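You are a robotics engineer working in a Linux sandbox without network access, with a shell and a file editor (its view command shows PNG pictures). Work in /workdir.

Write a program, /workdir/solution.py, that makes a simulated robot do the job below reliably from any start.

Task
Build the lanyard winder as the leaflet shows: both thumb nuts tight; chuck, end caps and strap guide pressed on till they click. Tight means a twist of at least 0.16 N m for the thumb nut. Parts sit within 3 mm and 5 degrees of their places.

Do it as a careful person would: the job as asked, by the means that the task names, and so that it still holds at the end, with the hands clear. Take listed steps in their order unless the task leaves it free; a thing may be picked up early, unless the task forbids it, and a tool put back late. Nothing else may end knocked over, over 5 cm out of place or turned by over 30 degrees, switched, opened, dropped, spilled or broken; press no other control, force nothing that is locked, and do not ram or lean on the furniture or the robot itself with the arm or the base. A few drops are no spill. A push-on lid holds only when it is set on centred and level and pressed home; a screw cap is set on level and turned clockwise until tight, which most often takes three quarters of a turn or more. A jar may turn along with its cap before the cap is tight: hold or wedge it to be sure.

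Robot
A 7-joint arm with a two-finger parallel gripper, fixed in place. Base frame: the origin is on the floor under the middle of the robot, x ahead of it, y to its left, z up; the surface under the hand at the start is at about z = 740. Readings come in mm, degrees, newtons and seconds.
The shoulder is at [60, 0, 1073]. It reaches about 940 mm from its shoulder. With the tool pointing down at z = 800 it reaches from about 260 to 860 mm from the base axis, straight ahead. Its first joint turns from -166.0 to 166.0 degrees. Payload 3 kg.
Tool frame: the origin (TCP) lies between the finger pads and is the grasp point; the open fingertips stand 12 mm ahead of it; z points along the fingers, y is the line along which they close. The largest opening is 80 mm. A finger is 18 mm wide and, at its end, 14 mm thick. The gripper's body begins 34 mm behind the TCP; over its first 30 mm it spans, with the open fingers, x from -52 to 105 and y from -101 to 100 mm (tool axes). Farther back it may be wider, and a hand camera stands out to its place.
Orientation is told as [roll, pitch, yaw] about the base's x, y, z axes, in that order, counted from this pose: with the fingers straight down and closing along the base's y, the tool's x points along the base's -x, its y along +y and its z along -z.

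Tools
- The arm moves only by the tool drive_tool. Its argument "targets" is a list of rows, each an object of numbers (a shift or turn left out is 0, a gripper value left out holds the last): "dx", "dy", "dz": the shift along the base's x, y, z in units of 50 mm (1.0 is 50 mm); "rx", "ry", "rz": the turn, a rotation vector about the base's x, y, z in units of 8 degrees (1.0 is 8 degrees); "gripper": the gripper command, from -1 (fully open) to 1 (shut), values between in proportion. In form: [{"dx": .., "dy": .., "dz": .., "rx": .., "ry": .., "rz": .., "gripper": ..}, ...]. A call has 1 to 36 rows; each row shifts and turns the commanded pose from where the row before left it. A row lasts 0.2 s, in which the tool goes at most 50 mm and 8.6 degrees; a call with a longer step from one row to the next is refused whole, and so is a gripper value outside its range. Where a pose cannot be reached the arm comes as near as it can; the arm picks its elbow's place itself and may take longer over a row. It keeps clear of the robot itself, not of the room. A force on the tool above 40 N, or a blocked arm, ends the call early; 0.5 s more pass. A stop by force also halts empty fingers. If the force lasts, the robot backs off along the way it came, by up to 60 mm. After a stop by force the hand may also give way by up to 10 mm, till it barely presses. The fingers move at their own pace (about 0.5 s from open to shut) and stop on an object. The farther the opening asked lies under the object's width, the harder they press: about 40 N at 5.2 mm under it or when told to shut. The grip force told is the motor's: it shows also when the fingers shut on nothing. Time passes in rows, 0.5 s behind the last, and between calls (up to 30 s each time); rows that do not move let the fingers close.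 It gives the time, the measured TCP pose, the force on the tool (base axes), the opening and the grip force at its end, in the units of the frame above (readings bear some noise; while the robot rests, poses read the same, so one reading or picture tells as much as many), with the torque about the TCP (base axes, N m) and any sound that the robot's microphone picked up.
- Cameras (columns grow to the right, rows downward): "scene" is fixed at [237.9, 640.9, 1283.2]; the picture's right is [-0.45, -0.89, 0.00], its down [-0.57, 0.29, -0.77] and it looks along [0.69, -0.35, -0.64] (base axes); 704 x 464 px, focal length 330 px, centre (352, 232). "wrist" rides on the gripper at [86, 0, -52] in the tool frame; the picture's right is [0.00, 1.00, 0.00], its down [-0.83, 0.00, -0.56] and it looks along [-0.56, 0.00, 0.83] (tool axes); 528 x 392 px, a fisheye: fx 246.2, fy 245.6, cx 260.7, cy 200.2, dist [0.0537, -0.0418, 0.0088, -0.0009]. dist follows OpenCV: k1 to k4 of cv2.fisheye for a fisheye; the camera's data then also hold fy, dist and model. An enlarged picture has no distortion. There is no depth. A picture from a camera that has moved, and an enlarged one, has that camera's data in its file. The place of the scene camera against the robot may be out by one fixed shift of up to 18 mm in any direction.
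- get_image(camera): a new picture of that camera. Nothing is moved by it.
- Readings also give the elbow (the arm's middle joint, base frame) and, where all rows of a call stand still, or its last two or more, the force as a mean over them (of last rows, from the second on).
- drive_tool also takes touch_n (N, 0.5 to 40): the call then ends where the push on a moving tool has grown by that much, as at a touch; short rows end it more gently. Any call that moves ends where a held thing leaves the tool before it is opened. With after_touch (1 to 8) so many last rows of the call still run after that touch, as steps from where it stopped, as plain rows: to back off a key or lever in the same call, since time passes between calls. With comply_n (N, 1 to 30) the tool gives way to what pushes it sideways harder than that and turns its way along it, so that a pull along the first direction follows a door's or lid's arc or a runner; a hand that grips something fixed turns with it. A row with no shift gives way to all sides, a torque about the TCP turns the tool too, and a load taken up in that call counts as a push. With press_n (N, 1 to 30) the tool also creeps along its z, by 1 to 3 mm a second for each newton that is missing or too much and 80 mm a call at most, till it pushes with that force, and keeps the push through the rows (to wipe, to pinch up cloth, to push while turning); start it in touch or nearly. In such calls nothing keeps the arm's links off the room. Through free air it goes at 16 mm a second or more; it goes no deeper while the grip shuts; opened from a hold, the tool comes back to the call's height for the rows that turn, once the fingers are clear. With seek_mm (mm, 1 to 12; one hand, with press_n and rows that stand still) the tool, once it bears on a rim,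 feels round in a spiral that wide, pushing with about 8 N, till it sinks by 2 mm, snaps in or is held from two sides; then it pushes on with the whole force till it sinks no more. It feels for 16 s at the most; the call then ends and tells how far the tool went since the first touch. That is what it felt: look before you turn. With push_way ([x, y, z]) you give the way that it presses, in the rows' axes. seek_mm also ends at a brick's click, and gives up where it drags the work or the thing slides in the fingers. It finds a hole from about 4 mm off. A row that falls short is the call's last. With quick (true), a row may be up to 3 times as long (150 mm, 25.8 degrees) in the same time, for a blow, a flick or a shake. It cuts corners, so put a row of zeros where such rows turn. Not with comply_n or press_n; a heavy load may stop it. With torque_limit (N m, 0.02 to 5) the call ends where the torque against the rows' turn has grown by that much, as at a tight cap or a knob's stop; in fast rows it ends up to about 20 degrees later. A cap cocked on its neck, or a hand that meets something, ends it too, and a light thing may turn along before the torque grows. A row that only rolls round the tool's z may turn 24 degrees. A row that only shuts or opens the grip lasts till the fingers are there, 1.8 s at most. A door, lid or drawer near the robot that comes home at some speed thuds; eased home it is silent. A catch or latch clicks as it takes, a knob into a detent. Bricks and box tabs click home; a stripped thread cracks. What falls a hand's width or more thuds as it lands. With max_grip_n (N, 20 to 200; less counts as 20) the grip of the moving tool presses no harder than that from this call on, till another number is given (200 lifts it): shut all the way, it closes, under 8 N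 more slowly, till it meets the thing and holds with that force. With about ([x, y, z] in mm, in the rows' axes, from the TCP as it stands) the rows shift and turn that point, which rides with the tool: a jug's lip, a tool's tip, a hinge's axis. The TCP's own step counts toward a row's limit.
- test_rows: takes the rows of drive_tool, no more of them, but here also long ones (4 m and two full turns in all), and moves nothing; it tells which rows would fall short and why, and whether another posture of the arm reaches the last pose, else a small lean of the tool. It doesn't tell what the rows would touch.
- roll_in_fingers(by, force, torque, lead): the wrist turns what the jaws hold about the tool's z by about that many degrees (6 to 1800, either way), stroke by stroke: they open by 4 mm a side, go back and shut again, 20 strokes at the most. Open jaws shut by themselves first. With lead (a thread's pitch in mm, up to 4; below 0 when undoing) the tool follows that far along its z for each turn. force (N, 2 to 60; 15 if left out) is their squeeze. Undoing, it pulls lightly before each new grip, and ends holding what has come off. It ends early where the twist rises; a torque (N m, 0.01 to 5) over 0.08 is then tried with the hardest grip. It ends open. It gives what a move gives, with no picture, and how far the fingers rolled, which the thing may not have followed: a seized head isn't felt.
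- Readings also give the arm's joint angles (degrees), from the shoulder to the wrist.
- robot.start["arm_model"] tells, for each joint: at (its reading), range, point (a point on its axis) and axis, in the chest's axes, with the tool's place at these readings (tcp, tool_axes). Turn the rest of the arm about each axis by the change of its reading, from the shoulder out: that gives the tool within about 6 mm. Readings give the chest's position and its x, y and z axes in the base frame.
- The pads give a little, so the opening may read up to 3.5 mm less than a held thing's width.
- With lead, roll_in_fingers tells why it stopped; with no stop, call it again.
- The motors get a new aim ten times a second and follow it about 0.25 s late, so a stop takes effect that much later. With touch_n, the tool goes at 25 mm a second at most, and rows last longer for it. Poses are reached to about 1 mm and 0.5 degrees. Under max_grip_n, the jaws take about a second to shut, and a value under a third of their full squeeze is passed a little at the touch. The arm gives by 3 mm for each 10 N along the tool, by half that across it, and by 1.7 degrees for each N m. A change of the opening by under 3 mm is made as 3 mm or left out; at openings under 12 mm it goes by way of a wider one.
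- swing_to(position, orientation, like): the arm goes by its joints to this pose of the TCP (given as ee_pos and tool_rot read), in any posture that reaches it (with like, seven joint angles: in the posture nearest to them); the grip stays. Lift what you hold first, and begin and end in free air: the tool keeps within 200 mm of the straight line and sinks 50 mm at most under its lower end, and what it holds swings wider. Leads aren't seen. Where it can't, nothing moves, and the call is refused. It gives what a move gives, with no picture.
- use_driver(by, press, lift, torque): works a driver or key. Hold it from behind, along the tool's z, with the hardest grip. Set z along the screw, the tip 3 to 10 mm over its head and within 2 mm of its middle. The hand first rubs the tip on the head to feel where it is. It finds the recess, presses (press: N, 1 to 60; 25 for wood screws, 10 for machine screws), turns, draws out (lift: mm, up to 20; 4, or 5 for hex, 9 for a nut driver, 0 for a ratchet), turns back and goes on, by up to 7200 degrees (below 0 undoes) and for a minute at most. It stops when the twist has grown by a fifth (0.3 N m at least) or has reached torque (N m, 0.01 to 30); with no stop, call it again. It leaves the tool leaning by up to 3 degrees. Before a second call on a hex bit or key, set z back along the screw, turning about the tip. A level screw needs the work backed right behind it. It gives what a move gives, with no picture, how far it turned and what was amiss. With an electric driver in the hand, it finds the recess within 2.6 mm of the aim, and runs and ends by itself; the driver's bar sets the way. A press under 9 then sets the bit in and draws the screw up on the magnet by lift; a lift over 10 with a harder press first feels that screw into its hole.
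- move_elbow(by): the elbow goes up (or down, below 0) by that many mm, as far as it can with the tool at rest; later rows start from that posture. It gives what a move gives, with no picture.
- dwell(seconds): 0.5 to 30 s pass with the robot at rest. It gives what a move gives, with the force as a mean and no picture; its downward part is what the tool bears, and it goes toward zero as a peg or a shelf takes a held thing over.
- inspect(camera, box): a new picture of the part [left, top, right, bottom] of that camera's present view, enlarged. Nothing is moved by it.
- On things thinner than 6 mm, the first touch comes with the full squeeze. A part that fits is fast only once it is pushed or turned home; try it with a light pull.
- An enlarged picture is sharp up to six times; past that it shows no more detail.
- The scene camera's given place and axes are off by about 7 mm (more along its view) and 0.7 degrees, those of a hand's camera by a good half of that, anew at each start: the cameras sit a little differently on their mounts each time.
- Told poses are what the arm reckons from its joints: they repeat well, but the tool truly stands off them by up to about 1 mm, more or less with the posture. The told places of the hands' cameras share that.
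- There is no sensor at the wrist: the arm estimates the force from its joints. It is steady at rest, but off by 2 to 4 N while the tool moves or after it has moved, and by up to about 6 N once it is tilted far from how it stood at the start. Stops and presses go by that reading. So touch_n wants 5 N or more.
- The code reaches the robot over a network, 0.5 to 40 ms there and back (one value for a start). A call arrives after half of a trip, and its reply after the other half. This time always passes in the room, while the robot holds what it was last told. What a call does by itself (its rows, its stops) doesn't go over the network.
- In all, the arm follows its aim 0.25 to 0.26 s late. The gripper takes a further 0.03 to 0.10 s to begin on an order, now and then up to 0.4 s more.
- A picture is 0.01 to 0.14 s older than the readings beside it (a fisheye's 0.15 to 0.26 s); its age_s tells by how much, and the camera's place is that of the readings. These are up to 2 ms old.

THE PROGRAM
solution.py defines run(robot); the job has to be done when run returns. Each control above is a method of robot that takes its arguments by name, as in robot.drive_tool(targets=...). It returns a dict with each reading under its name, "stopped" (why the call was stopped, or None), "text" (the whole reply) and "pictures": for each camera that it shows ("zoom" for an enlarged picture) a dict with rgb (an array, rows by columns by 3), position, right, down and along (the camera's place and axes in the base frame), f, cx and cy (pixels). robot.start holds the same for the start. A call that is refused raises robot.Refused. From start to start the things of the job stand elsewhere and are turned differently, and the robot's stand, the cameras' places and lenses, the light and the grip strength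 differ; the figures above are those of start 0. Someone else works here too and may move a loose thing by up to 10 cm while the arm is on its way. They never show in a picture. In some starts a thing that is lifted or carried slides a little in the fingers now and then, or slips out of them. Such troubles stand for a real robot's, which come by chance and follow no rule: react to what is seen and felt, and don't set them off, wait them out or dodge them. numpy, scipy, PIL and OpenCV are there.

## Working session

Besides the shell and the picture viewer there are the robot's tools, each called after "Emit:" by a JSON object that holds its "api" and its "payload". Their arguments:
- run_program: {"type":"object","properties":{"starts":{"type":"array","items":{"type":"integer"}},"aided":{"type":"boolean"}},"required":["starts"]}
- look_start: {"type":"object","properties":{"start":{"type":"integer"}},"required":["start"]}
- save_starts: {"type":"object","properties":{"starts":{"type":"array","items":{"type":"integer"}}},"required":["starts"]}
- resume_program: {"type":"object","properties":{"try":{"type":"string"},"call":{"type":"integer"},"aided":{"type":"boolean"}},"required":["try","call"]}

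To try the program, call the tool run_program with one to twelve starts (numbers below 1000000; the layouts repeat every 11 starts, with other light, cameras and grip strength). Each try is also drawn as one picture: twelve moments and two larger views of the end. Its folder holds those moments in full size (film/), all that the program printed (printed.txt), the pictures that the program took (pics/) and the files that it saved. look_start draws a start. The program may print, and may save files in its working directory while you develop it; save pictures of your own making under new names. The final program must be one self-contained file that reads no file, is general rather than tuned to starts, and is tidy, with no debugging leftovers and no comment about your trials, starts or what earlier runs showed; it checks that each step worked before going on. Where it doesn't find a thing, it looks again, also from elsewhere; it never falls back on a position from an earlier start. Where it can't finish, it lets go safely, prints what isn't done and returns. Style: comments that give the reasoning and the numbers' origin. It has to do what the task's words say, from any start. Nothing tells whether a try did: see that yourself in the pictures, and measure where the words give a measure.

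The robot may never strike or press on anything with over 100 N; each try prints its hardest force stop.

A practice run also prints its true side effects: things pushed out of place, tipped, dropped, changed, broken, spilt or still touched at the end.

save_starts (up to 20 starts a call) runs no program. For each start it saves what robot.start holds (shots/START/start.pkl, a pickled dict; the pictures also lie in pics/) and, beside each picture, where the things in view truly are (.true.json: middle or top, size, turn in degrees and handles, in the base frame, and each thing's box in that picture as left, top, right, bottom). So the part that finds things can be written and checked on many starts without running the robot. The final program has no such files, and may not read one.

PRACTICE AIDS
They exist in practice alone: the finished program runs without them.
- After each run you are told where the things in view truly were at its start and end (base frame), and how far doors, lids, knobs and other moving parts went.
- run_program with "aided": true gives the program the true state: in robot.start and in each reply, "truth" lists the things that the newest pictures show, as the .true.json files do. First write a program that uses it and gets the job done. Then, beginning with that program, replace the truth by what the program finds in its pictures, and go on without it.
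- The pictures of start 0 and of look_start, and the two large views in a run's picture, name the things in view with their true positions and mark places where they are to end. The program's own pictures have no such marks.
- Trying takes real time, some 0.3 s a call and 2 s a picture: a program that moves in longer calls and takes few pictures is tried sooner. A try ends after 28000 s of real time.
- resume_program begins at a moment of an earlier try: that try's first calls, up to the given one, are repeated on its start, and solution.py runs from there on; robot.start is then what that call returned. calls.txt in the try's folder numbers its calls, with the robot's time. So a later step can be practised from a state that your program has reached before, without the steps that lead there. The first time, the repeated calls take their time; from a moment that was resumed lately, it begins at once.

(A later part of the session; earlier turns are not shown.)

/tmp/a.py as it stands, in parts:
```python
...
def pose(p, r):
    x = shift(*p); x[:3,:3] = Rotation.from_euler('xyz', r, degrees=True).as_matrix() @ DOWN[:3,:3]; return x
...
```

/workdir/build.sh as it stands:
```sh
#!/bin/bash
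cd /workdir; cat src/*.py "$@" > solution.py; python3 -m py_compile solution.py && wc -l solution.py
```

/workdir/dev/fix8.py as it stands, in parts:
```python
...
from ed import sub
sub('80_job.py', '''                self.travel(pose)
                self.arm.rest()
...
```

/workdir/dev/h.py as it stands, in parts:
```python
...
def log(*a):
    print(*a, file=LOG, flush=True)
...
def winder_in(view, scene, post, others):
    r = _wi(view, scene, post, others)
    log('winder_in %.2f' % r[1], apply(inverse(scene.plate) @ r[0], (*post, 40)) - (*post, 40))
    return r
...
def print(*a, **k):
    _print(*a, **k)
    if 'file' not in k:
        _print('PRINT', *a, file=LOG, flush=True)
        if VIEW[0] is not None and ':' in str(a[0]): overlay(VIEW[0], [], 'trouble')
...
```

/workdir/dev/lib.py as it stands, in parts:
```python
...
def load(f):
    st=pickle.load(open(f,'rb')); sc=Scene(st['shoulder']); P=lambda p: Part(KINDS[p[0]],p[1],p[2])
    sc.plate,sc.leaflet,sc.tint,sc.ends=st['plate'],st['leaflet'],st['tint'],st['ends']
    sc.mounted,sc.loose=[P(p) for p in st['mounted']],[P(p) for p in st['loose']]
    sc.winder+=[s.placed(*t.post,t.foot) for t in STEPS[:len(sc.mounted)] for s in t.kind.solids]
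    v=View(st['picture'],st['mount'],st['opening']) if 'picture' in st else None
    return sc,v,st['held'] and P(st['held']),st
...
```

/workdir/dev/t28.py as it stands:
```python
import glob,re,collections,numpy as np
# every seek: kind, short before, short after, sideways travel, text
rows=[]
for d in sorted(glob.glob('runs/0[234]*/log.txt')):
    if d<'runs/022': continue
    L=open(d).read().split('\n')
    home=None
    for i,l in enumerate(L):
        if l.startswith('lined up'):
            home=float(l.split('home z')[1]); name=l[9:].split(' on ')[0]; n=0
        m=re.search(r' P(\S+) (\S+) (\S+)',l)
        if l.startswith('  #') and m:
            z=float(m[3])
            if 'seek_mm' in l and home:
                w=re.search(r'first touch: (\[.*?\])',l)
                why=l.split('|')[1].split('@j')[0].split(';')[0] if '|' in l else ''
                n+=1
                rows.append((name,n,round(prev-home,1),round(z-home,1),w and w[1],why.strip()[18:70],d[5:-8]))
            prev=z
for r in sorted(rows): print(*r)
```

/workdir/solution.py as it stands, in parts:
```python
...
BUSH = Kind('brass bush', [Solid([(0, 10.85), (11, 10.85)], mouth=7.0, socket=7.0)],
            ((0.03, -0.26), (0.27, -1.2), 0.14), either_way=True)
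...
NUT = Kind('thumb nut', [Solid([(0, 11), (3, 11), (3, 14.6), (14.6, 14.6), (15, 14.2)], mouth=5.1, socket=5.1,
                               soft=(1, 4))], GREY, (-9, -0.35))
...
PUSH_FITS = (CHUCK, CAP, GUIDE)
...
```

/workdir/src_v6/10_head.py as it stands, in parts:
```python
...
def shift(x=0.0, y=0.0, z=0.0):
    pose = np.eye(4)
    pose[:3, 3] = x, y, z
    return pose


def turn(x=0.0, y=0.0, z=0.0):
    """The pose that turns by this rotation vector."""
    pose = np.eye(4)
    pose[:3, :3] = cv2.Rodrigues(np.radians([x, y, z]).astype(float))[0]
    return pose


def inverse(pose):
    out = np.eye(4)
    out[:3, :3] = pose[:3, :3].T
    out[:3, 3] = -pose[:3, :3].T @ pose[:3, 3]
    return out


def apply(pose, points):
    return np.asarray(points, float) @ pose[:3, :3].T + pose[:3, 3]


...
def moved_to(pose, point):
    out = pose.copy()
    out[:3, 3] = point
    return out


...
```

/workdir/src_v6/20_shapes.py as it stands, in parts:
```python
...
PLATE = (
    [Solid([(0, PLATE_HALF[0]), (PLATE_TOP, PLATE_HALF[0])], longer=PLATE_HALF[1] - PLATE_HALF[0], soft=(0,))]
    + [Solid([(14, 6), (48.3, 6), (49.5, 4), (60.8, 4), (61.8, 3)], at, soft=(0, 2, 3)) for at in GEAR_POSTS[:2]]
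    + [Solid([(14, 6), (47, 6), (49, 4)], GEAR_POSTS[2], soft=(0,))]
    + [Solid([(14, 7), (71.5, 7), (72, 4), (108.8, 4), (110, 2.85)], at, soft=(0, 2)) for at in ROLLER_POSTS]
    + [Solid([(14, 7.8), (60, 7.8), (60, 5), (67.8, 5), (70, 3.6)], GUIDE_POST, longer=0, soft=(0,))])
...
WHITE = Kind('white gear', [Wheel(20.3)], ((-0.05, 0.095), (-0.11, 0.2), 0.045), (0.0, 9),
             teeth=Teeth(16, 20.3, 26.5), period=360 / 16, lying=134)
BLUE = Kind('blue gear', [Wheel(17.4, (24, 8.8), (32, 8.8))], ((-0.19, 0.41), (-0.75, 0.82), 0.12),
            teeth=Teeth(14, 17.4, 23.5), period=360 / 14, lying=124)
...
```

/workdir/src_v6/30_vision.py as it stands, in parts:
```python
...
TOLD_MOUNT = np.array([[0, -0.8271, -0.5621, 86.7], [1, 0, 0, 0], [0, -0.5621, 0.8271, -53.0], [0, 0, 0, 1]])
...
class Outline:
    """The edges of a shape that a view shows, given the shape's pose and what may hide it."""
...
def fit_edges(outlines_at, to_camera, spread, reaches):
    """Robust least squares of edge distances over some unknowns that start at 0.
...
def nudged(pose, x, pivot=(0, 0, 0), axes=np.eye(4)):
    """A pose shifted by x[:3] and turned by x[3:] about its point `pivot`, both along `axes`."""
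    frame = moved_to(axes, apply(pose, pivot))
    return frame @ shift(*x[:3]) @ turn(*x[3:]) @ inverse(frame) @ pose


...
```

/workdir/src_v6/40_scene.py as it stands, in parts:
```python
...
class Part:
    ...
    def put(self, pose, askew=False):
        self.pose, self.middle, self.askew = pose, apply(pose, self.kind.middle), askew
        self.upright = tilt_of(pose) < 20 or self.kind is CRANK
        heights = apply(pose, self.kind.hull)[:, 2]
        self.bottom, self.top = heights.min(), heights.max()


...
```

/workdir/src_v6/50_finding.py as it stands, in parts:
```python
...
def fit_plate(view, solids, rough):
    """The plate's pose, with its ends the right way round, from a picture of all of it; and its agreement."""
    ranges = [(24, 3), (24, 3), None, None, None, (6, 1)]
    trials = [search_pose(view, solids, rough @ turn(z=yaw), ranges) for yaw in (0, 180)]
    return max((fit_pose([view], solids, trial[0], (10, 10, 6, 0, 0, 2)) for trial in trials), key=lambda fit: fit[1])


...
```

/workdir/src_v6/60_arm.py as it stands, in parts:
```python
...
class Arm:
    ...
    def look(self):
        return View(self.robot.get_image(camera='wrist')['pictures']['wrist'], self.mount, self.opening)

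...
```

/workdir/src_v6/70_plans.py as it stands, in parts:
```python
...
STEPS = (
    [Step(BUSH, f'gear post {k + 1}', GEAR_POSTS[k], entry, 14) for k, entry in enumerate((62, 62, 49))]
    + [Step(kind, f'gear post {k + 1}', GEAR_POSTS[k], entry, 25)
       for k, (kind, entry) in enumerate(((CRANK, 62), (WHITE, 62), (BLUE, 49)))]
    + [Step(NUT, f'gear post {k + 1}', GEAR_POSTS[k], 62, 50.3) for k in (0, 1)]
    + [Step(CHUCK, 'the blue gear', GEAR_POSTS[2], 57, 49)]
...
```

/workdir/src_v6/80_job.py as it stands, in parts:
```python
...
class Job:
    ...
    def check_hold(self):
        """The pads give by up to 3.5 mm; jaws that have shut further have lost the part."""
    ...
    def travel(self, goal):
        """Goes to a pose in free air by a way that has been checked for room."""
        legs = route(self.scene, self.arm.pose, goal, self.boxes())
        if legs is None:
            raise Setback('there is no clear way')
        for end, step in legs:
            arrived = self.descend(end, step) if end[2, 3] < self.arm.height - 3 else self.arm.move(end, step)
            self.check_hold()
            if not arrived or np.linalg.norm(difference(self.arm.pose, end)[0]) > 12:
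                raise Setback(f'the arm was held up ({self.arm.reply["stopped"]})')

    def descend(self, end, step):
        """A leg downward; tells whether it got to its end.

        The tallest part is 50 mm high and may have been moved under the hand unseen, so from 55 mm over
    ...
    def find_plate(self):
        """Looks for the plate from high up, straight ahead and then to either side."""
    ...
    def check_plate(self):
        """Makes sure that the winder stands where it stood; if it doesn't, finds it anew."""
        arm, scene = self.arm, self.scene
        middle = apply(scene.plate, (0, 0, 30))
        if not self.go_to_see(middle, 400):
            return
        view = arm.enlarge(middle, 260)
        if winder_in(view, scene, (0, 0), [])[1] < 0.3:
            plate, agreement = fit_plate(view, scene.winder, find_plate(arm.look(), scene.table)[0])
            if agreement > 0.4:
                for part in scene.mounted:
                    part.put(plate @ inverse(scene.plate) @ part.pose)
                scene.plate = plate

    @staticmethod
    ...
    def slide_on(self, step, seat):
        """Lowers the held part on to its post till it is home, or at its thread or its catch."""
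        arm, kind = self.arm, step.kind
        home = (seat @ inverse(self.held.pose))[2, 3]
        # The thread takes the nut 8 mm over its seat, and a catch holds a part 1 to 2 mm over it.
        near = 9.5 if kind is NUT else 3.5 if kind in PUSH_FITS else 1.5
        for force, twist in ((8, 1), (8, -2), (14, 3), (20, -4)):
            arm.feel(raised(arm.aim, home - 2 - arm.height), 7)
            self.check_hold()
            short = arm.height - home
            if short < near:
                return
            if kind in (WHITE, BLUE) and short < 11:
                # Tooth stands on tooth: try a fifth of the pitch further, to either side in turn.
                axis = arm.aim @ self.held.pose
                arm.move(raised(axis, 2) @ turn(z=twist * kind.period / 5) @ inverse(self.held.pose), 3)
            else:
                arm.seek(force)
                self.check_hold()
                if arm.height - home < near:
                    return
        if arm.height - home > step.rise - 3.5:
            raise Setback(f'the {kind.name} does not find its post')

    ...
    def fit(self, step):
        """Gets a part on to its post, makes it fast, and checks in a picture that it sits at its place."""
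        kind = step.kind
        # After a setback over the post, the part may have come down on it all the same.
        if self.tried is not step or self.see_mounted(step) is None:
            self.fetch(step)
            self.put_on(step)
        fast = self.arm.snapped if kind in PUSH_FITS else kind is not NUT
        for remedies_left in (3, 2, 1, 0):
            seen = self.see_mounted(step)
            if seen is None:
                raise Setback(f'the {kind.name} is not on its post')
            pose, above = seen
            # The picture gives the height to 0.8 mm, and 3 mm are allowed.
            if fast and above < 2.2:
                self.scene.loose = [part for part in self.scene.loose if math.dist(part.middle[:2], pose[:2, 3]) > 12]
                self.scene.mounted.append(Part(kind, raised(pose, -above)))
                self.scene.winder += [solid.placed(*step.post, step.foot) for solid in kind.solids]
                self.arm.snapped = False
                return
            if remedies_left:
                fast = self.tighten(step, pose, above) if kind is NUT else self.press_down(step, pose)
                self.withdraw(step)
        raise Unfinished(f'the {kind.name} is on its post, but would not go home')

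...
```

```bash
cd /workdir && cat > dev/fix10.py <<'EOF'
import sys; sys.path.insert(0,'dev'); from ed import sub
F='80_job.py'
sub(F,'''        if winder_in(view, scene, (0, 0), [])[1] < 0.3:
            plate, agreement = fit_plate(view, scene.winder, find_plate(arm.look(), scene.table)[0])
            if agreement > 0.4:
                for part in scene.mounted:
                    part.put(plate @ inverse(scene.plate) @ part.pose)
                scene.plate = plate
''','''        plate, agreement = fit_plate(view, scene.winder, scene.plate)
        if agreement < 0.4:
            plate, agreement = fit_plate(view, scene.winder, find_plate(arm.look(), scene.table)[0])
        # One picture from this far places the posts to 1.2 mm, so a smaller change than 2 mm isn't believed.
        posts = [(*step.post, 0) for step in STEPS]
        if agreement > 0.4 and abs(apply(plate, posts) - apply(scene.plate, posts)).max() > 2:
            for part in scene.mounted:
                part.put(plate @ inverse(scene.plate) @ part.pose)
            scene.plate = plate
''')
sub(F,'''            short = arm.height - home
            if short < near:
                return
            if kind in (WHITE, BLUE) and short < 11:
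                # Tooth stands on tooth: try a fifth of the pitch further, to either side in turn.
''','''            touch, short = arm.pose[:3, 3], arm.height - home
            if short < near:
                return
            if kind in (WHITE, BLUE) and 4.5 < short < 14:
                # Tooth stands on tooth, 10 mm up: try a fifth of the pitch further, to either side in turn.
''')
sub(F,'''                self.check_hold()
                if arm.height - home < near:
                    return
''','''                self.check_hold()
                # The picture may misjudge the part's height in the fingers by 3 mm. Within that, a part that
                # neither sinks nor gives way sideways is on its post, and as far down as it goes.
                seated = short < near + 3 and math.dist(touch, arm.pose[:3, 3]) < 1.5
                if seated or arm.height - home < near:
                    return
''')
sub(F,'''            pose, above = seen
            # The picture gives the height to 0.8 mm, and 3 mm are allowed.
            if fast and above < 2.2:
                self.scene.loose = [part for part in self.scene.loose if math.dist(part.middle[:2], pose[:2, 3]) > 12]
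''','''            pose, above = seen
            # A look round after a setback may have taken this very part for a loose one.
            self.scene.loose = [part for part in self.scene.loose if math.dist(part.middle[:2], pose[:2, 3]) > 12]
            # The picture gives the height to 0.8 mm, and 3 mm are allowed.
            if fast and above < 2.2:
''')
EOF
python dev/fix10.py && awk 'length>120' src/*.py; ./build.sh dev/h.py
```

```text
2255 solution.py
```

Emit:
{"api": "run_program", "payload": {"starts": [220]}}

```text
start 220: the program ran to its end; ended at 1378 s after 748 calls; force stops 0; side effects: none; picture: runs/042_start220/film.png
truly, at the start (base frame, mm): brass bush middle [638.0, 246.0, 745.0], turned -23.0 degrees; brass bush middle [513.0, -21.0, 745.0], turned -148.0 degrees; brass bush middle [752.0, 237.0, 745.0], turned 12.0 degrees; crank wheel middle [520.0, 312.0, 765.0], turned -171.0 degrees; white gear middle [660.0, 355.0, 752.0], turned 151.0 degrees; blue gear middle [629.0, 488.0, 756.0], turned 36.0 degrees; guide roller middle [503.0, -458.0, 754.0], turned -123.0 degrees; guide roller middle [624.0, -283.0, 754.0], turned 19.0 degrees; guide roller middle [502.0, -270.0, 754.0], turned 95.0 degrees; thumb nut middle [386.0, -165.0, 747.0], turned -88.0 degrees; thumb nut middle [452.0, -63.0, 747.0], turned 31.0 degrees; card chuck middle [711.0, -530.0, 752.0], turned -66.0 degrees; end cap middle [435.0, 70.0, 747.0], turned 94.0 degrees; end cap middle [513.0, -127.0, 747.0], turned -100.0 degrees; end cap middle [460.0, -393.0, 747.0], turned -166.0 degrees; strap guide middle [720.0, -437.0, 750.0], turned 114.0 degrees
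truly, at the end (base frame, mm): crank wheel middle [620.0, 120.0, 790.0], turned -86.0 degrees; white gear middle [620.0, 41.0, 777.0], turned -154.0 degrees; blue gear middle [620.0, -4.0, 781.0], turned -106.0 degrees; guide roller middle [590.0, -115.0, 826.0], turned -33.0 degrees; guide roller middle [590.0, -67.0, 826.0], turned 69.0 degrees; guide roller middle [648.0, -91.0, 826.0], turned 115.0 degrees; thumb nut middle [620.0, 41.0, 797.0], turned -17.0 degrees; thumb nut middle [620.0, 120.0, 797.0], turned 92.0 degrees; card chuck middle [620.0, -4.0, 810.0], turned -90.0 degrees; end cap middle [648.0, -91.0, 848.0], turned 91.0 degrees; end cap middle [590.0, -67.0, 848.0], turned -20.0 degrees; end cap middle [590.0, -115.0, 848.0], turned -106.0 degrees; strap guide middle [648.0, -143.0, 821.0], turned -90.0 degrees; winder base middle [620.0, 10.0, 795.0], turned -90.0 degrees; winder leaflet middle [882.0, 6.0, 873.0], turned -89.0 degrees
The winder is built: every part was seen on its seat, the nuts are tight and the push fits are home.
real 1869 cpu 110
```

```bash
cd /workdir && python dev/t28.py | grep 042_; grep -v '^  #' runs/042_start220/log.txt | sed -n '/===== crank/,/===== thumb/p' | cut -c1-200; sed -n '/===== crank/,/===== white/p' runs/042_start220/log.txt | cut -c1-170 | tail -32; grep -h -A0 "see_mounted" runs/03[16]*/log.txt | awk '$3 ~ /-11|-109/ || $4 ~ /-11|-109/' | grep " 2[45]\.[0-9]* *\]" | cut -c1-100
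```

```text
blue gear 1 23.2 2.1 [-0.7, 0.0, -0.2] it sank and bears again, or is held from two sides 042_start220
blue gear 2 2.0 2.1 [0.5, 0.4, -0.1] it sank and bears again, or is held from two sides 042_start220
brass bush 1 1.6 1.1 [-0.8, -0.1, -0.6] it sank and bears again, or is held from two sides 042_start220
brass bush 1 1.7 0.2 [0.3, 0.2, -1.4]  042_start220
brass bush 1 2.2 0.9 [-0.2, 0.4, -1.1] it sank and bears again, or is held from two sides 042_start220
crank wheel 1 3.3 3.1 [-0.3, -0.1, -0.2] it sank and bears again, or is held from two sides 042_start220
roller 1 1.6 1.6 [-0.5, 0.3, 0.0] it sank and bears again, or is held from two sides 042_start220
roller 1 1.8 1.8 [-0.7, 0.0, 0.0] it sank and bears again, or is held from two sides 042_start220
roller 1 2.1 2.0 [-0.7, 0.1, -0.1] it sank and bears again, or is held from two sides 042_start220
thumb nut 1 13.3 10.4 [0.1, 0.2, 0.0] it sank and bears again, or is held from two sides 042_start220
thumb nut 2 10.4 10.4 [-0.1, 0.0, 0.0] it sank and bears again, or is held from two sides 042_start220
white gear 1 2.5 2.3 [-0.3, -0.4, -0.1] it sank and bears again, or is held from two sides 042_start220
===== crank wheel on gear post 1 real 198 cpu 23
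take_in [('crank wheel', [520.0, 312.0, 764.0], 0, np.float64(1.13)), ('white gear', [660.0, 355.0, 751.0], 0, np.float64(0.96))]
pick crank wheel [519.54 311.63 764.18] lean 5 cost 10 
picked True [519.68 311.9  764.32]
== state held3 call 142
see_held 0.6364014440970969 shift [ 1.48  0.14 -2.76] turn [-0.08 -0.27 -0.73]
winder_in 0.85 [ 0.4  -0.36  0.09]
lined up crank wheel on gear post 1 uvz [-110.     -0.36   25.09] tilt 0.0 yaw -0.0 home z 786.0
== state lined3 call 148
winder_in 0.84 [ 0.37 -0.28  0.42]
see_mounted uvz [-109.99   -0.31   25.56] tilt 0.0 yaw 3.7 above 0.14 agree 0.63
== state done3 call 155
===== white gear on gear post 2 real 252 cpu 26
take_in [('blue gear', [629.0, 489.0, 755.0], 0, np.float64(1.14)), ('white gear', [660.0, 355.0, 751.0], 0, np.float64(0.91))]
pick white gear [659.97 355.27 751.09] lean 0 cost 7 
picked True [659.56 354.85 751.67]
== state held4 call 170
see_held 0.4974896518246605 shift [ 0.68  0.08 -2.2 ] turn [0.06 0.88 0.48]
winder_in 0.69 [ 0.23 -0.32  0.38]
lined up white gear on gear post 2 uvz [-31.57  -0.32  25.38] tilt 0.0 yaw 137.8 home z 786.2
== state lined4 call 177
winder_in 0.78 [ 0.35 -0.38  0.33]
see_mounted uvz [-31.14  -0.45  25.08] tilt 0.0 yaw 2.2 above -0.25 agree 0.63
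== state done4 call 184
===== blue gear on gear post 3 real 327 cpu 46
take_in [('blue gear', [629.0, 489.0, 755.0], 0, np.float64(1.0))]
pick blue gear [629.47 488.66 755.13] lean 0 cost 7 
picked True [629.27 488.41 755.4 ]
== state held5 call 200
see_held 0.6600289308842521 shift [ 0.42  0.13 -2.32] turn [-0.02  0.77 -3.1 ]
winder_in 0.66 [ 0.45 -0.02  0.31]
lined up blue gear on gear post 3 uvz [14.35 -0.02 25.31] tilt 0.0 yaw -41.1 home z 786.0
== state lined5 call 208
winder_in 0.77 [0.48 0.06 0.41]
see_mounted uvz [14.12  0.41 25.12] tilt 0.0 yaw 9.6 above -0.29 agree 0.63
== state done5 call 217
===== thumb nut on gear post 1 real 421 cpu 62
  #134 d {1} t208 P519.5 311.7 815.8 R0.0 5.1 -0.9 F0.2 -1.3 0.9 T-0.02 -0.04 0.09 w39.8/0   @j [44, 27, -9, 122, 13, 35, 25]
  #135 dwell {seconds: 0.5} t209 P519.4 311.5 815.7 R0.0 5.1 -1.0 F0.0 -1.2 0.7 T-0.03 -0.06 0.11 w39.8/0   @j [44, 27, -9, 122, 13, 35, 25]
  #136 inspect
  #137 d {1 touch_n: 10} t210 P519.6 311.7 811.6 R-0.1 5.1 -1.0 F0.2 -1.9 0.4 T0.22 -0.1 -0.01 w39.8/0   @j [43, 28, -9, 122, 13, 35, 25]
  #138 d {11 touch_n: 10} t213 P520.2 311.8 768.7 R0.0 5.1 -1.5 F-0.9 -1.2 0.4 T0.09 -0.15 -0.03 w39.8/0   @j [42, 34, -8, 121, 14, 31, 24]
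  #139 d {5 touch_n: 6.0} t214 P520.0 311.9 764.1 R0.0 5.1 -1.5 F-0.2 -0.6 0.3 T0.04 0.04 0.01 w39.8/0   @j [42, 34, -8, 120, 14, 30, 24]
  #140 d {1 max_grip_n: 20} t216 P520.0 311.9 764.1 R0.0 5.1 -1.5 F0.0 -0.7 0.3 T0.08 0.05 -0.01 w25.4/18   @j [42, 34, -8, 120, 14, 30, 24]
  #141 d {1 max_grip_n: 200} t216 P520.0 311.9 764.1 R0.0 5.1 -1.5 F-0.1 -0.7 0.3 T0.08 0.03 -0.01 w25.2/26   @j [42, 34, -8, 120, 14, 30, 24]
  #142 d {9} t219 P519.7 312.4 826.4 R0.0 5.1 -1.4 F-1.0 0.0 -1.3 T-0.06 -0.32 0.08 w25.2/26   @j [43, 26, -9, 122, 12, 37, 26]
picked True [519.68 311.9  764.32]
== state held3 call 142
  #143 d {1} t219 P519.8 312.1 833.8 R0.0 5.1 -1.5 F-1.0 -0.7 -1.4 T0.08 -0.16 -0.12 w25.2/26   @j [43, 25, -10, 123, 12, 37, 27]
  #144 d {12} t222 P621.2 120.4 839.6 R-0.3 4.9 79.8 F0.5 -0.8 -2.4 T-0.07 -0.01 0.12 w25.2/26   @j [18, 26, -5, 121, -4, 36, -63]
  #145 dwell {seconds: 0.5} t223 P620.9 120.4 840.0 R-0.2 4.9 80.2 F-0.2 -0.7 -2.3 T0.11 -0.03 0.03 w25.2/26   @j [18, 26, -5, 121, -4, 36, -63]
  #146 inspect
see_held 0.6364014440970969 shift [ 1.48  0.14 -2.76] turn [-0.08 -0.27 -0.73]
winder_in 0.85 [ 0.4  -0.36  0.09]
  #147 d {5 touch_n: 8} t225 P619.7 120.9 830.7 R-0.1 4.9 79.2 F-0.2 -0.2 -2.0 T-0.1 -0.12 0.16 w25.2/26   @j [18, 27, -5, 121, -4, 35, -62]
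  #148 d {3 touch_n: 8} t226 P620.2 121.0 826.2 R-0.2 4.9 79.2 F-0.2 -0.4 -2.2 T-0.06 -0.03 0.15 w25.2/26   @j [18, 27, -5, 121, -4, 34, -62]
lined up crank wheel on gear post 1 uvz [-110.     -0.36   25.09] tilt 0.0 yaw -0.0 home z 786.0
== state lined3 call 148
  #149 d {36 touch_n: 7} t234 P620.2 120.7 789.3 R-0.2 4.9 79.2 F-1.3 -0.1 -0.3 T-0.02 -0.42 0.19 w25.0/25 STOP stopped in row 34: the force on the tool changed by as muc
  #150 d {3 press_n: 8 seek_mm: 5 push_way: 0 0 -1} t238 P619.9 120.6 789.1 R-0.7 4.4 79.3 F0.2 0.3 -0.6 T0.0 -0.25 0.22 w25.0/25 STOP the tool went since the first touch
  #151 d {1 max_grip_n: 200} t239 P619.8 120.6 789.0 R-0.7 4.4 79.3 F-1.3 0.7 -1.1 T0.0 -0.28 0.21 w34.0/0   @j [17, 32, -4, 120, -4, 29, -62]
  #152 d {8} t241 P619.3 120.4 842.3 R-0.7 4.4 79.3 F-0.8 0.3 -0.7 T-0.12 -0.09 -0.03 w34.0/0   @j [17, 25, -4, 122, -5, 35, -62]
  #153 d {1 max_grip_n: 200} t242 P619.3 120.5 842.3 R-0.7 4.4 79.3 F-0.9 0.2 -0.6 T-0.1 -0.09 -0.04 w50.0/0   @j [17, 25, -4, 122, -5, 35, -62]
  #154 dwell {seconds: 0.5} t243 P619.3 120.5 842.3 R-0.7 4.4 79.3 F-0.9 0.3 -0.7 T-0.11 -0.09 -0.03 w50.0/0   @j [17, 25, -4, 122, -5, 35, -62]
  #155 inspect
winder_in 0.84 [ 0.37 -0.28  0.42]
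see_mounted uvz [-109.99   -0.31   25.56] tilt 0.0 yaw 3.7 above 0.14 agree 0.63
== state done3 call 155
===== white gear on gear post 2 real 252 cpu 26
see_mounted uvz [-110.52   -0.25   25.4 ] tilt 0.0 yaw -0.7 above 0.66 agree 0.53
see_mounted uvz [-110.06   -0.15   25.32] tilt 0.0 yaw 0.8 above 0.30 agree 0.62
see_mounted uvz [-110.32    0.64   25.2 ] tilt 0.0 yaw 0.5 above 0.12 agree 0.63
see_mounted uvz [-109.91    0.74   25.54] tilt 0.0 yaw 0.5 above 0.42 agree 0.52
see_mounted uvz [-110.2     0.2    25.89] tilt 0.0 yaw -1.0 above 0.64 agree 0.53
see_mounted uvz [-109.67   -0.39   25.62] tilt 0.0 yaw -0.0 above 0.58 agree 0.52
see_mounted uvz [-110.37   -0.     25.3 ] tilt 0.0 yaw 0.5 above 0.24 agree 0.57
see_mounted uvz [-109.82    0.56   25.42] tilt 0.0 yaw 0.3 above 0.30 agree 0.61
see_mounted uvz [-110.36    0.32   25.29] tilt 0.0 yaw 0.5 above 0.14 agree 0.63
see_mounted uvz [-110.05    0.46   24.95] tilt 0.0 yaw 0.7 above 0.12 agree 0.59
see_mounted uvz [-110.03   -0.38   25.17] tilt 0.0 yaw 0.5 above 0.40 agree 0.57
see_mounted uvz [-109.03    0.45   25.29] tilt 0.0 yaw 0.0 above 0.24 agree 0.55
see_mounted uvz [-110.74   -0.1    25.77] tilt 0.0 yaw -0.5 above 0.80 agree 0.56
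see_mounted uvz [-110.17    0.58   25.08] tilt 0.0 yaw 0.8 above 0.26 agree 0.63
see_mounted uvz [-110.05    0.13   25.11] tilt 0.0 yaw 0.7 above 0.12 agree 0.65
```

```bash
cd /workdir && ls runs/042_start220/o1[345]*; grep calibrate runs/042_start220/log.txt; grep "^survey" runs/042_start220/log.txt runs/03[16]*/log.txt | cut -c1-90; python dev/mont.py v/c.png 3 1 0 runs/042_start220/o142_pick.png runs/042_start220/o148_line.png runs/042_start220/o155_seat.png; ls -la v/c.png*; cat dev/mont.py
```

```text
runs/042_start220/o142_pick.png
runs/042_start220/o148_line.png
runs/042_start220/o155_seat.png
calibrate 6 views 0.82 [  0.24  -1.51 -11.76  -0.13   0.13  -0.23]
runs/042_start220/log.txt:survey [620.26   9.96 739.09] [array([613.46,  -4.52,   0.56]), 
runs/031_start100/log.txt:survey [619.76 210.54 740.48] [array([614.03,  -4.77,  -0.58]), 
runs/031_start101/log.txt:survey [ 587.17 -361.02  740.29] [array([613.29, -18.76,  -0.41]
runs/031_start102/log.txt:survey [ 551.35 -395.98  739.72] [array([603.79, -16.3 ,   0.23]
runs/031_start103/log.txt:survey [619.66  59.54 739.5 ] [array([613.03,  -8.47,   0.19]), 
runs/031_start104/log.txt:survey [619.58 160.23 739.94] [array([609.75,  -5.28,  -0.1 ]), 
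runs/031_start105/log.txt:survey [619.63  10.01 739.89] [array([613.13,  13.93,  -0.27]), 
runs/031_start106/log.txt:survey [619.75 210.32 738.93] [array([599.82,  -3.52,   0.91]), 
runs/031_start107/log.txt:survey [ 621.63 -325.49  740.3 ] [array([617.54, -17.45,  -0.4 ]
runs/031_start108/log.txt:survey [669.55  58.15 738.98] [array([614.68,  -8.06,   0.56]), 
runs/031_start109/log.txt:survey [619.91 109.03 740.25] [array([603.54,  -2.47,  -0.44]), 
runs/031_start110/log.txt:survey [620.16   9.27 739.39] [array([615.28,  -7.54,   0.28]), 
runs/036_start121/log.txt:survey [618.64   9.29 738.59] [array([612.3 ,  -1.47,   1.35]), 
runs/036_start122/log.txt:survey [620.17 210.18 739.89] [array([602.18,  -4.18,  -0.19]), 
runs/036_start123/log.txt:survey [ 586.2  -361.23  740.  ] [array([614.94,  -7.91,  -0.29]
runs/036_start124/log.txt:survey [ 551.   -396.5   740.45] [array([603.87,  -8.93,  -0.82]
-rw-r--r-- 1 agent agent 1118056 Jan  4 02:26 v/c.png
import sys,cv2,numpy as np
# usage: mont.py out cols scale rot files...
out,cols,sc,rot=sys.argv[1],int(sys.argv[2]),float(sys.argv[3]),int(sys.argv[4])
ims=[cv2.imread(f) for f in sys.argv[5:]]
if rot: ims=[cv2.rotate(i,cv2.ROTATE_180) for i in ims]
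ims=[cv2.resize(i,None,fx=sc,fy=sc,interpolation=cv2.INTER_CUBIC if sc>1 else cv2.INTER_AREA) for i in ims]
h=max(i.shape[0] for i in ims);w=max(i.shape[1] for i in ims)
rows=(len(ims)+cols-1)//cols
M=np.zeros((h*rows,w*cols,3),np.uint8)
for k,i in enumerate(ims):
    cv2.putText(i,sys.argv[5+k].split('/')[-1][:-4],(3,12),0,0.45,(255,0,255),1)
    M[k//cols*h:k//cols*h+i.shape[0],k%cols*w:k%cols*w+i.shape[1]]=i
cv2.imwrite(out,M)
```

View /workdir/v/c.png

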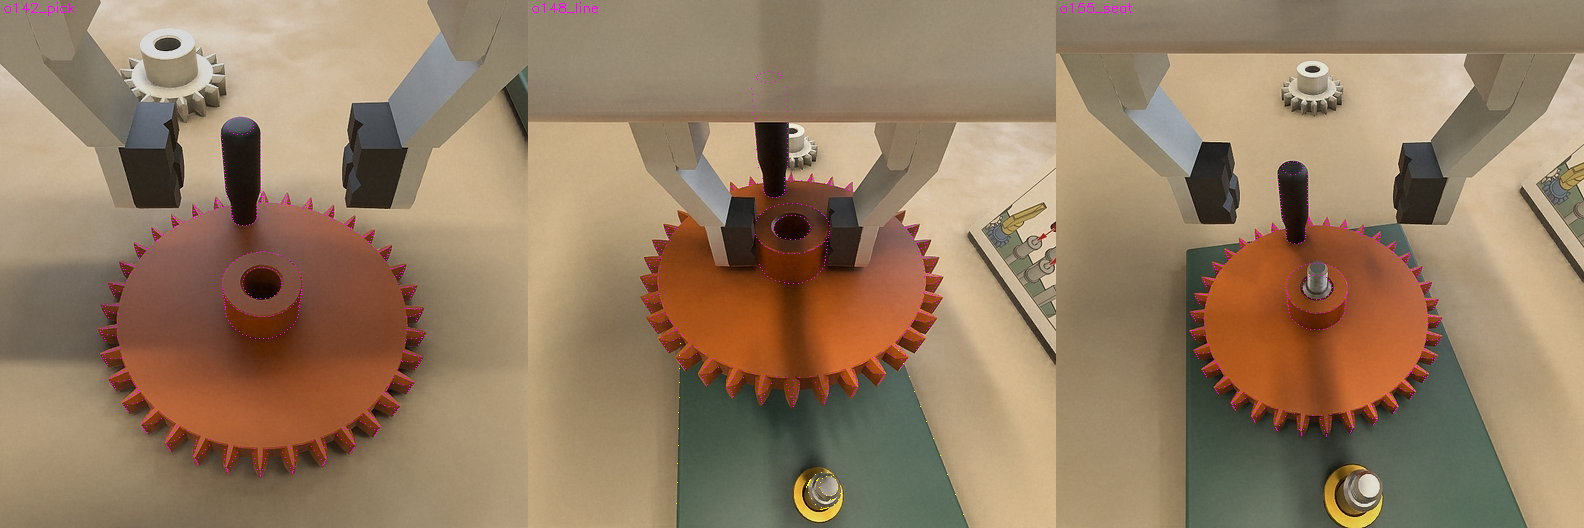

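```bash
cd /workdir && sed -n 1,60p src/30_vision.py; sed -n 118,156p src/30_vision.py; ls runs/042_start220/v0[0-3]*; ls runs/031_start10[46]/v0[0-3]* runs/036_start121/v0[0-3]* 2>/dev/null| head -30
```

```text
# ---------------------------------------------------------------- fitting shapes to pictures

# Where the readings put the hand's camera in the tool frame (columns: right, down, along).
TOLD_MOUNT = np.array([[0, -0.8271, -0.5621, 86.7], [1, 0, 0, 0], [0, -0.5621, 0.8271, -53.0], [0, 0, 0, 1]])


class View:
    """One picture of the hand's camera, with the tool's pose at that moment."""

    def __init__(self, picture, mount, opening):
        axes = np.array([picture['right'], picture['down'], picture['along']], float).T
        told = shift(*picture['position'])
        told[:3, :3] = Rotation.from_matrix(axes).as_matrix()
        self.tool = told @ inverse(TOLD_MOUNT)
        self.camera = self.tool @ mount
        self.opening = opening
        self.rgb = picture['rgb']
        self.focal = np.array([picture['f'], picture.get('fy', picture['f'])])
        self.centre = np.array([picture['cx'], picture['cy']])
        self.fisheye = picture.get('dist') if picture.get('model') == 'fisheye' else None
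        # The square root evens out the grain between light and dark areas.
        self.tone = cv2.GaussianBlur(np.sqrt(self.rgb.astype(np.float32) + 8) * 16, (0, 0), 0.8)
        self.fields = {}

    def pixels(self, local):
        """Where points given in the camera's frame appear."""
        if self.fisheye is None:
            return local[..., :2] / np.maximum(local[..., 2:], 1e-6) * self.focal + self.centre
        off = np.maximum(np.linalg.norm(local[..., :2], axis=-1, keepdims=True), 1e-9)
        angle = np.arctan2(off, local[..., 2:])
        bent = angle * (1 + sum(k * angle ** (2 * i + 2) for i, k in enumerate(self.fisheye)))
        return local[..., :2] / off * bent * self.focal + self.centre

    def project(self, points):
        return self.pixels(apply(inverse(self.camera), points))

    def inside(self, pixels, border=4):
        return np.all((pixels > border) & (pixels < np.array(self.rgb.shape[1::-1]) - border), axis=-1)

    def edge_field(self, blur):
        """Each pixel's edge direction as a doubled angle; its length nears 1 on any clear edge."""
        if blur not in self.fields:
            gx, gy = (cv2.Sobel(self.tone, cv2.CV_32F, *d, scale=0.125) for d in ((1, 0), (0, 1)))
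            xx, yy, xy = (gx * gx).sum(2), (gy * gy).sum(2), (gx * gy).sum(2)
            field = np.dstack([xx - yy, 2 * xy]) / (xx + yy + 6.0)[..., None]
            self.fields[blur] = cv2.GaussianBlur(field, (0, 0), blur) if blur else field
        return self.fields[blur]

    def find_edges(self, pixels, normals, reach):
        """For each pixel the nearest clear edge along its normal, and how far to trust it."""
        steps = np.arange(-reach - 1, reach + 1.01, 0.5)
        track = pixels[:, None] + normals[:, None] * steps[None, :, None] - 0.5
        tones = np.stack([map_coordinates(self.tone[..., c], [track[..., 1], track[..., 0]], order=1, mode='nearest')
                          for c in range(3)], -1)
        slope = np.linalg.norm(tones[:, 2:] - tones[:, :-2], axis=2)
        mid, steps = slope[:, 1:-1], steps[2:-2]
        merit = np.minimum(mid, 12) * (mid >= slope[:, 2:]) * (mid >= slope[:, :-2]) * np.exp(-(steps / reach) ** 2)
        best, row = merit.argmax(1), np.arange(len(pixels))

def fit_edges(outlines_at, to_camera, spread, reaches):
    """Robust least squares of edge distances over some unknowns that start at 0.

    `outlines_at(x)` gives the outlines and `to_camera(x)` their poses in their cameras' frames;
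    `spread` is how far each unknown is expected to be from 0, `reaches` the search widths in pixels.
    """
    spread = np.array(spread, float)
    x = np.zeros(len(spread))
    for round_, reach in enumerate(reaches):
        if round_ % 3 == 0:
            outlines = outlines_at(x)
        found = []
        for outline, pose in zip(outlines, to_camera(x)):
            pixels, normals = outline.trace(pose)
            found.append((normals, *outline.view.find_edges(pixels, normals, reach)))

        def misses(values):
            return np.concatenate([((o.trace(pose)[0] - edge) * normals).sum(1)
                                   for o, pose, (normals, edge, _) in zip(outlines, to_camera(values), found)])

        miss, trust = misses(x), np.concatenate([f[2] for f in found])
        slopes = np.array([(misses(x + 0.01 * unit) - miss) / 0.01 for unit in np.eye(len(x))]).T
        step = np.zeros(len(x))
        for _ in range(6):
            # Neighbouring edge points err together, so each counts as 2 pixels uncertain.
            weight = trust / 4 / (1 + ((miss + slopes @ step) / (reach / 4)) ** 2)
            step = -np.linalg.solve(slopes.T @ (slopes * weight[:, None]) + np.diag(spread ** -2),
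                                    slopes.T @ (weight * miss) + x / spread ** 2)
        x = x + step
    return x


def nudged(pose, x, pivot=(0, 0, 0), axes=np.eye(4)):
    """A pose shifted by x[:3] and turned by x[3:] about its point `pivot`, both along `axes`."""
    frame = moved_to(axes, apply(pose, pivot))
    return frame @ shift(*x[:3]) @ turn(*x[3:]) @ inverse(frame) @ pose


runs/042_start220/v009_z.pkl
runs/042_start220/v013_z.pkl
runs/042_start220/v016_z.pkl
runs/042_start220/v019_z.pkl
runs/042_start220/v022_z.pkl
runs/042_start220/v025_z.pkl
runs/042_start220/v029_z.pkl
runs/042_start220/v030_z.pkl
runs/042_start220/v034_z.pkl
runs/042_start220/v035_z.pkl
runs/042_start220/v038_z.pkl
runs/031_start104/v009_z.pkl
runs/031_start104/v012_z.pkl
runs/031_start104/v015_z.pkl
runs/031_start104/v018_z.pkl
runs/031_start104/v021_z.pkl
runs/031_start104/v024_z.pkl
runs/031_start104/v028_z.pkl
runs/031_start104/v029_z.pkl
runs/031_start104/v033_z.pkl
runs/031_start104/v034_z.pkl
runs/031_start106/v009_z.pkl
runs/031_start106/v012_z.pkl
runs/031_start106/v015_z.pkl
runs/031_start106/v018_z.pkl
runs/031_start106/v021_z.pkl
runs/031_start106/v024_z.pkl
runs/031_start106/v028_z.pkl
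runs/031_start106/v029_z.pkl
runs/031_start106/v033_z.pkl
runs/031_start106/v034_z.pkl
runs/031_start106/v037_z.pkl
runs/036_start121/v009_z.pkl
runs/036_start121/v012_z.pkl
runs/036_start121/v015_z.pkl
runs/036_start121/v018_z.pkl
runs/036_start121/v021_z.pkl
runs/036_start121/v024_z.pkl
runs/036_start121/v028_z.pkl
runs/036_start121/v029_z.pkl
runs/036_start121/v033_z.pkl
```

```bash
cd /workdir && cat > dev/t30.py <<'EOF'
exec(open('/workdir/dev/lib.py').read())
import re,os
def cal2(views, plate, fs, zs):
    f0=[v.focal.copy() for v in views]
    def mount_at(x): return TOLD_MOUNT @ shift(*x[:3]) @ turn(*x[3:6])
    S=lambda x: np.diag([1+x[12]/100,1+x[12]/100,1,1])
    def outlines_at(x):
        for view in views: view.camera = view.tool @ mount_at(x)
        return [Outline(view, PLATE, nudged(plate, x[6:12])) for view in views]
    x = fit_edges(outlines_at, lambda x: [S(x)@inverse(view.tool @ mount_at(x)) @ nudged(plate, x[6:12]) for view in views],
                  (4, 4, 7, 0.5, 0.5, 0.5, 5, 5, zs, 0.03, 0.03, 1, fs), (14, 12, 9, 6, 4, 3, 2.5, 2.5))
    return x, nudged(plate,x[6:12])[2,3]
for d in sorted(glob.glob('runs/03[16]*')+glob.glob('runs/04[12]*')):
    fs=sorted(glob.glob(d+'/v0[0-9][0-9]_z.pkl'))[:6]
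    sc=load(d+'/s_survey.pkl')[0]
    L=open(d+'/log.txt').read().split('\n')
    sh=np.array([[float(v) for v in re.search(r'shift \[(.*?)\]',l)[1].split()] for l in L if l.startswith('see_held')])
    views=[load(f)[1] for f in fs]
    a,za=cal2(views,sc.plate,1e-4,3); b,zb=cal2(views,sc.plate,1.5,3); c,zc=cal2(views,moved_to(sc.plate,(*sc.plate[:2,3],740)),1e-4,1e-3)
    print(d[5:],'held',np.median(sh,0),'| plain',a[:3],'z%.1f'%za,'| focal',b[:3],'f%.2f z%.1f'%(b[12],zb),'| z740',c[:3])
EOF
python dev/t30.py
```

```text
031_start100 held [-0.12 -0.21  0.02] | plain [ 2.3   2.99 -3.56] z740.5 | focal [ 2.25  3.01 -2.88] f-0.24 z740.5 | z740 [ 2.3   2.92 -3.11]
031_start101 held [-0.14  0.09 -0.04] | plain [-1.82 -2.08 -0.79] z740.3 | focal [-1.88 -2.03  0.29] f-0.37 z740.3 | z740 [-1.77 -2.18 -0.53]
031_start102 held [-0.14 -0.36  0.06] | plain [-3.07 -3.71  0.74] z739.7 | focal [-3.16 -3.67  2.49] f-0.57 z739.7 | z740 [-3.13 -3.7   0.46]
031_start103 held [-0.29 -0.4  -0.14] | plain [-1.06  0.35  3.83] z739.5 | focal [-1.18  0.38  5.21] f-0.48 z739.4 | z740 [-1.07  0.53  3.27]
031_start104 held [-0.15  0.93 -0.08] | plain [ 3.71  0.53 -9.31] z740.0 | focal [ 3.68  0.55 -6.75] f-0.73 z739.8 | z740 [ 3.71  0.55 -9.46]
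031_start105 held [-0.2  -0.02 -0.05] | plain [ 2.76  2.58 -1.64] z739.9 | focal [2.65 2.58 0.22] f-0.65 z739.9 | z740 [ 2.76  2.59 -1.76]
031_start106 held [-0.18 -0.03 -0.04] | plain [0.25 0.97 0.41] z738.9 | focal [0.16 0.98 1.78] f-0.48 z738.9 | z740 [ 0.12  1.03 -0.65]
031_start107 held [-0.24 -0.3  -0.08] | plain [-4.89  1.69  6.78] z740.3 | focal [-4.91  1.7   7.37] f-0.20 z740.3 | z740 [-4.85  1.63  7.01]
031_start108 held [-0.15 -0.44 -0.04] | plain [0.16 2.31 3.81] z738.9 | focal [0.04 2.29 5.71] f-0.63 z738.9 | z740 [-0.08  2.09  2.87]
031_start109 held [-0.19 -0.25 -0.02] | plain [-0.98  1.77  1.37] z740.2 | focal [-1.01  1.81  2.48] f-0.38 z740.2 | z740 [-0.96  1.72  1.57]
031_start110 held [-0.99 -0.35 -0.46] | plain [0.98 5.32 7.42] z739.3 | focal [0.86 5.36 9.36] f-0.65 z739.3 | z740 [0.86 5.43 6.84]
036_start121 held [-0.12  0.01 -0.05] | plain [ 0.61 -4.53  0.91] z738.6 | focal [ 0.57 -4.5   1.62] f-0.23 z738.6 | z740 [ 0.44 -4.29 -0.56]
036_start122 held [-0.05  0.23  0.02] | plain [1.36 0.14 3.53] z739.9 | focal [1.23 0.18 5.18] f-0.58 z739.9 | z740 [1.34 0.16 3.4 ]
036_start123 held [-0.13 -0.47  0.04] | plain [-1.02  1.85 -6.9 ] z740.0 | focal [-1.12  1.89 -5.6 ] f-0.45 z740.0 | z740 [-1.02  1.85 -6.9 ]
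036_start124 held [-0.18 -0.24 -0.1 ] | plain [ 2.2  -2.82  3.45] z740.4 | focal [ 2.14 -2.8   4.39] f-0.33 z740.4 | z740 [ 2.25 -2.93  3.78]
041_start220 held [ 0.41  0.01 -2.  ] | plain [  0.14  -1.19 -12.77] z740.4 | focal [  0.07  -1.17 -11.56] f-0.43 z740.4 | z740 [  0.17  -1.33 -12.42]
042_start220 held [ 0.42  0.12 -2.13] | plain [  0.3   -1.46 -11.77] z739.1 | focal [ 0.13 -1.41 -9.64] f-0.73 z739.1 | z740 [  0.23  -1.34 -12.59]
```

```bash
cd /workdir && cat > dev/fix11.py <<'EOF'
import sys; sys.path.insert(0,'dev'); from ed import sub
F='80_job.py'
sub(F,'''        # The thread takes the nut 8 mm over its seat, and a catch holds a part 1 to 2 mm over it.
        near = 9.5 if kind is NUT else 3.5 if kind in PUSH_FITS else 1.5
''','''        # The thread takes the nut 8 mm over its seat, and a catch holds a part 1 to 2 mm over it. Gears and
        # rollers run loose and sink the last millimetres by themselves, while a bush may sit tight.
        near = 9.5 if kind is NUT else 1.5 if kind is BUSH else 3.5
''')
EOF
python dev/fix11.py && awk 'length>120' src/*.py; ./build.sh; python -m pyflakes solution.py 2>&1 | head; rm -rf src_v7; cp -r src src_v7
```

```text
2089 solution.py
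python3.13: No module named pyflakes
```

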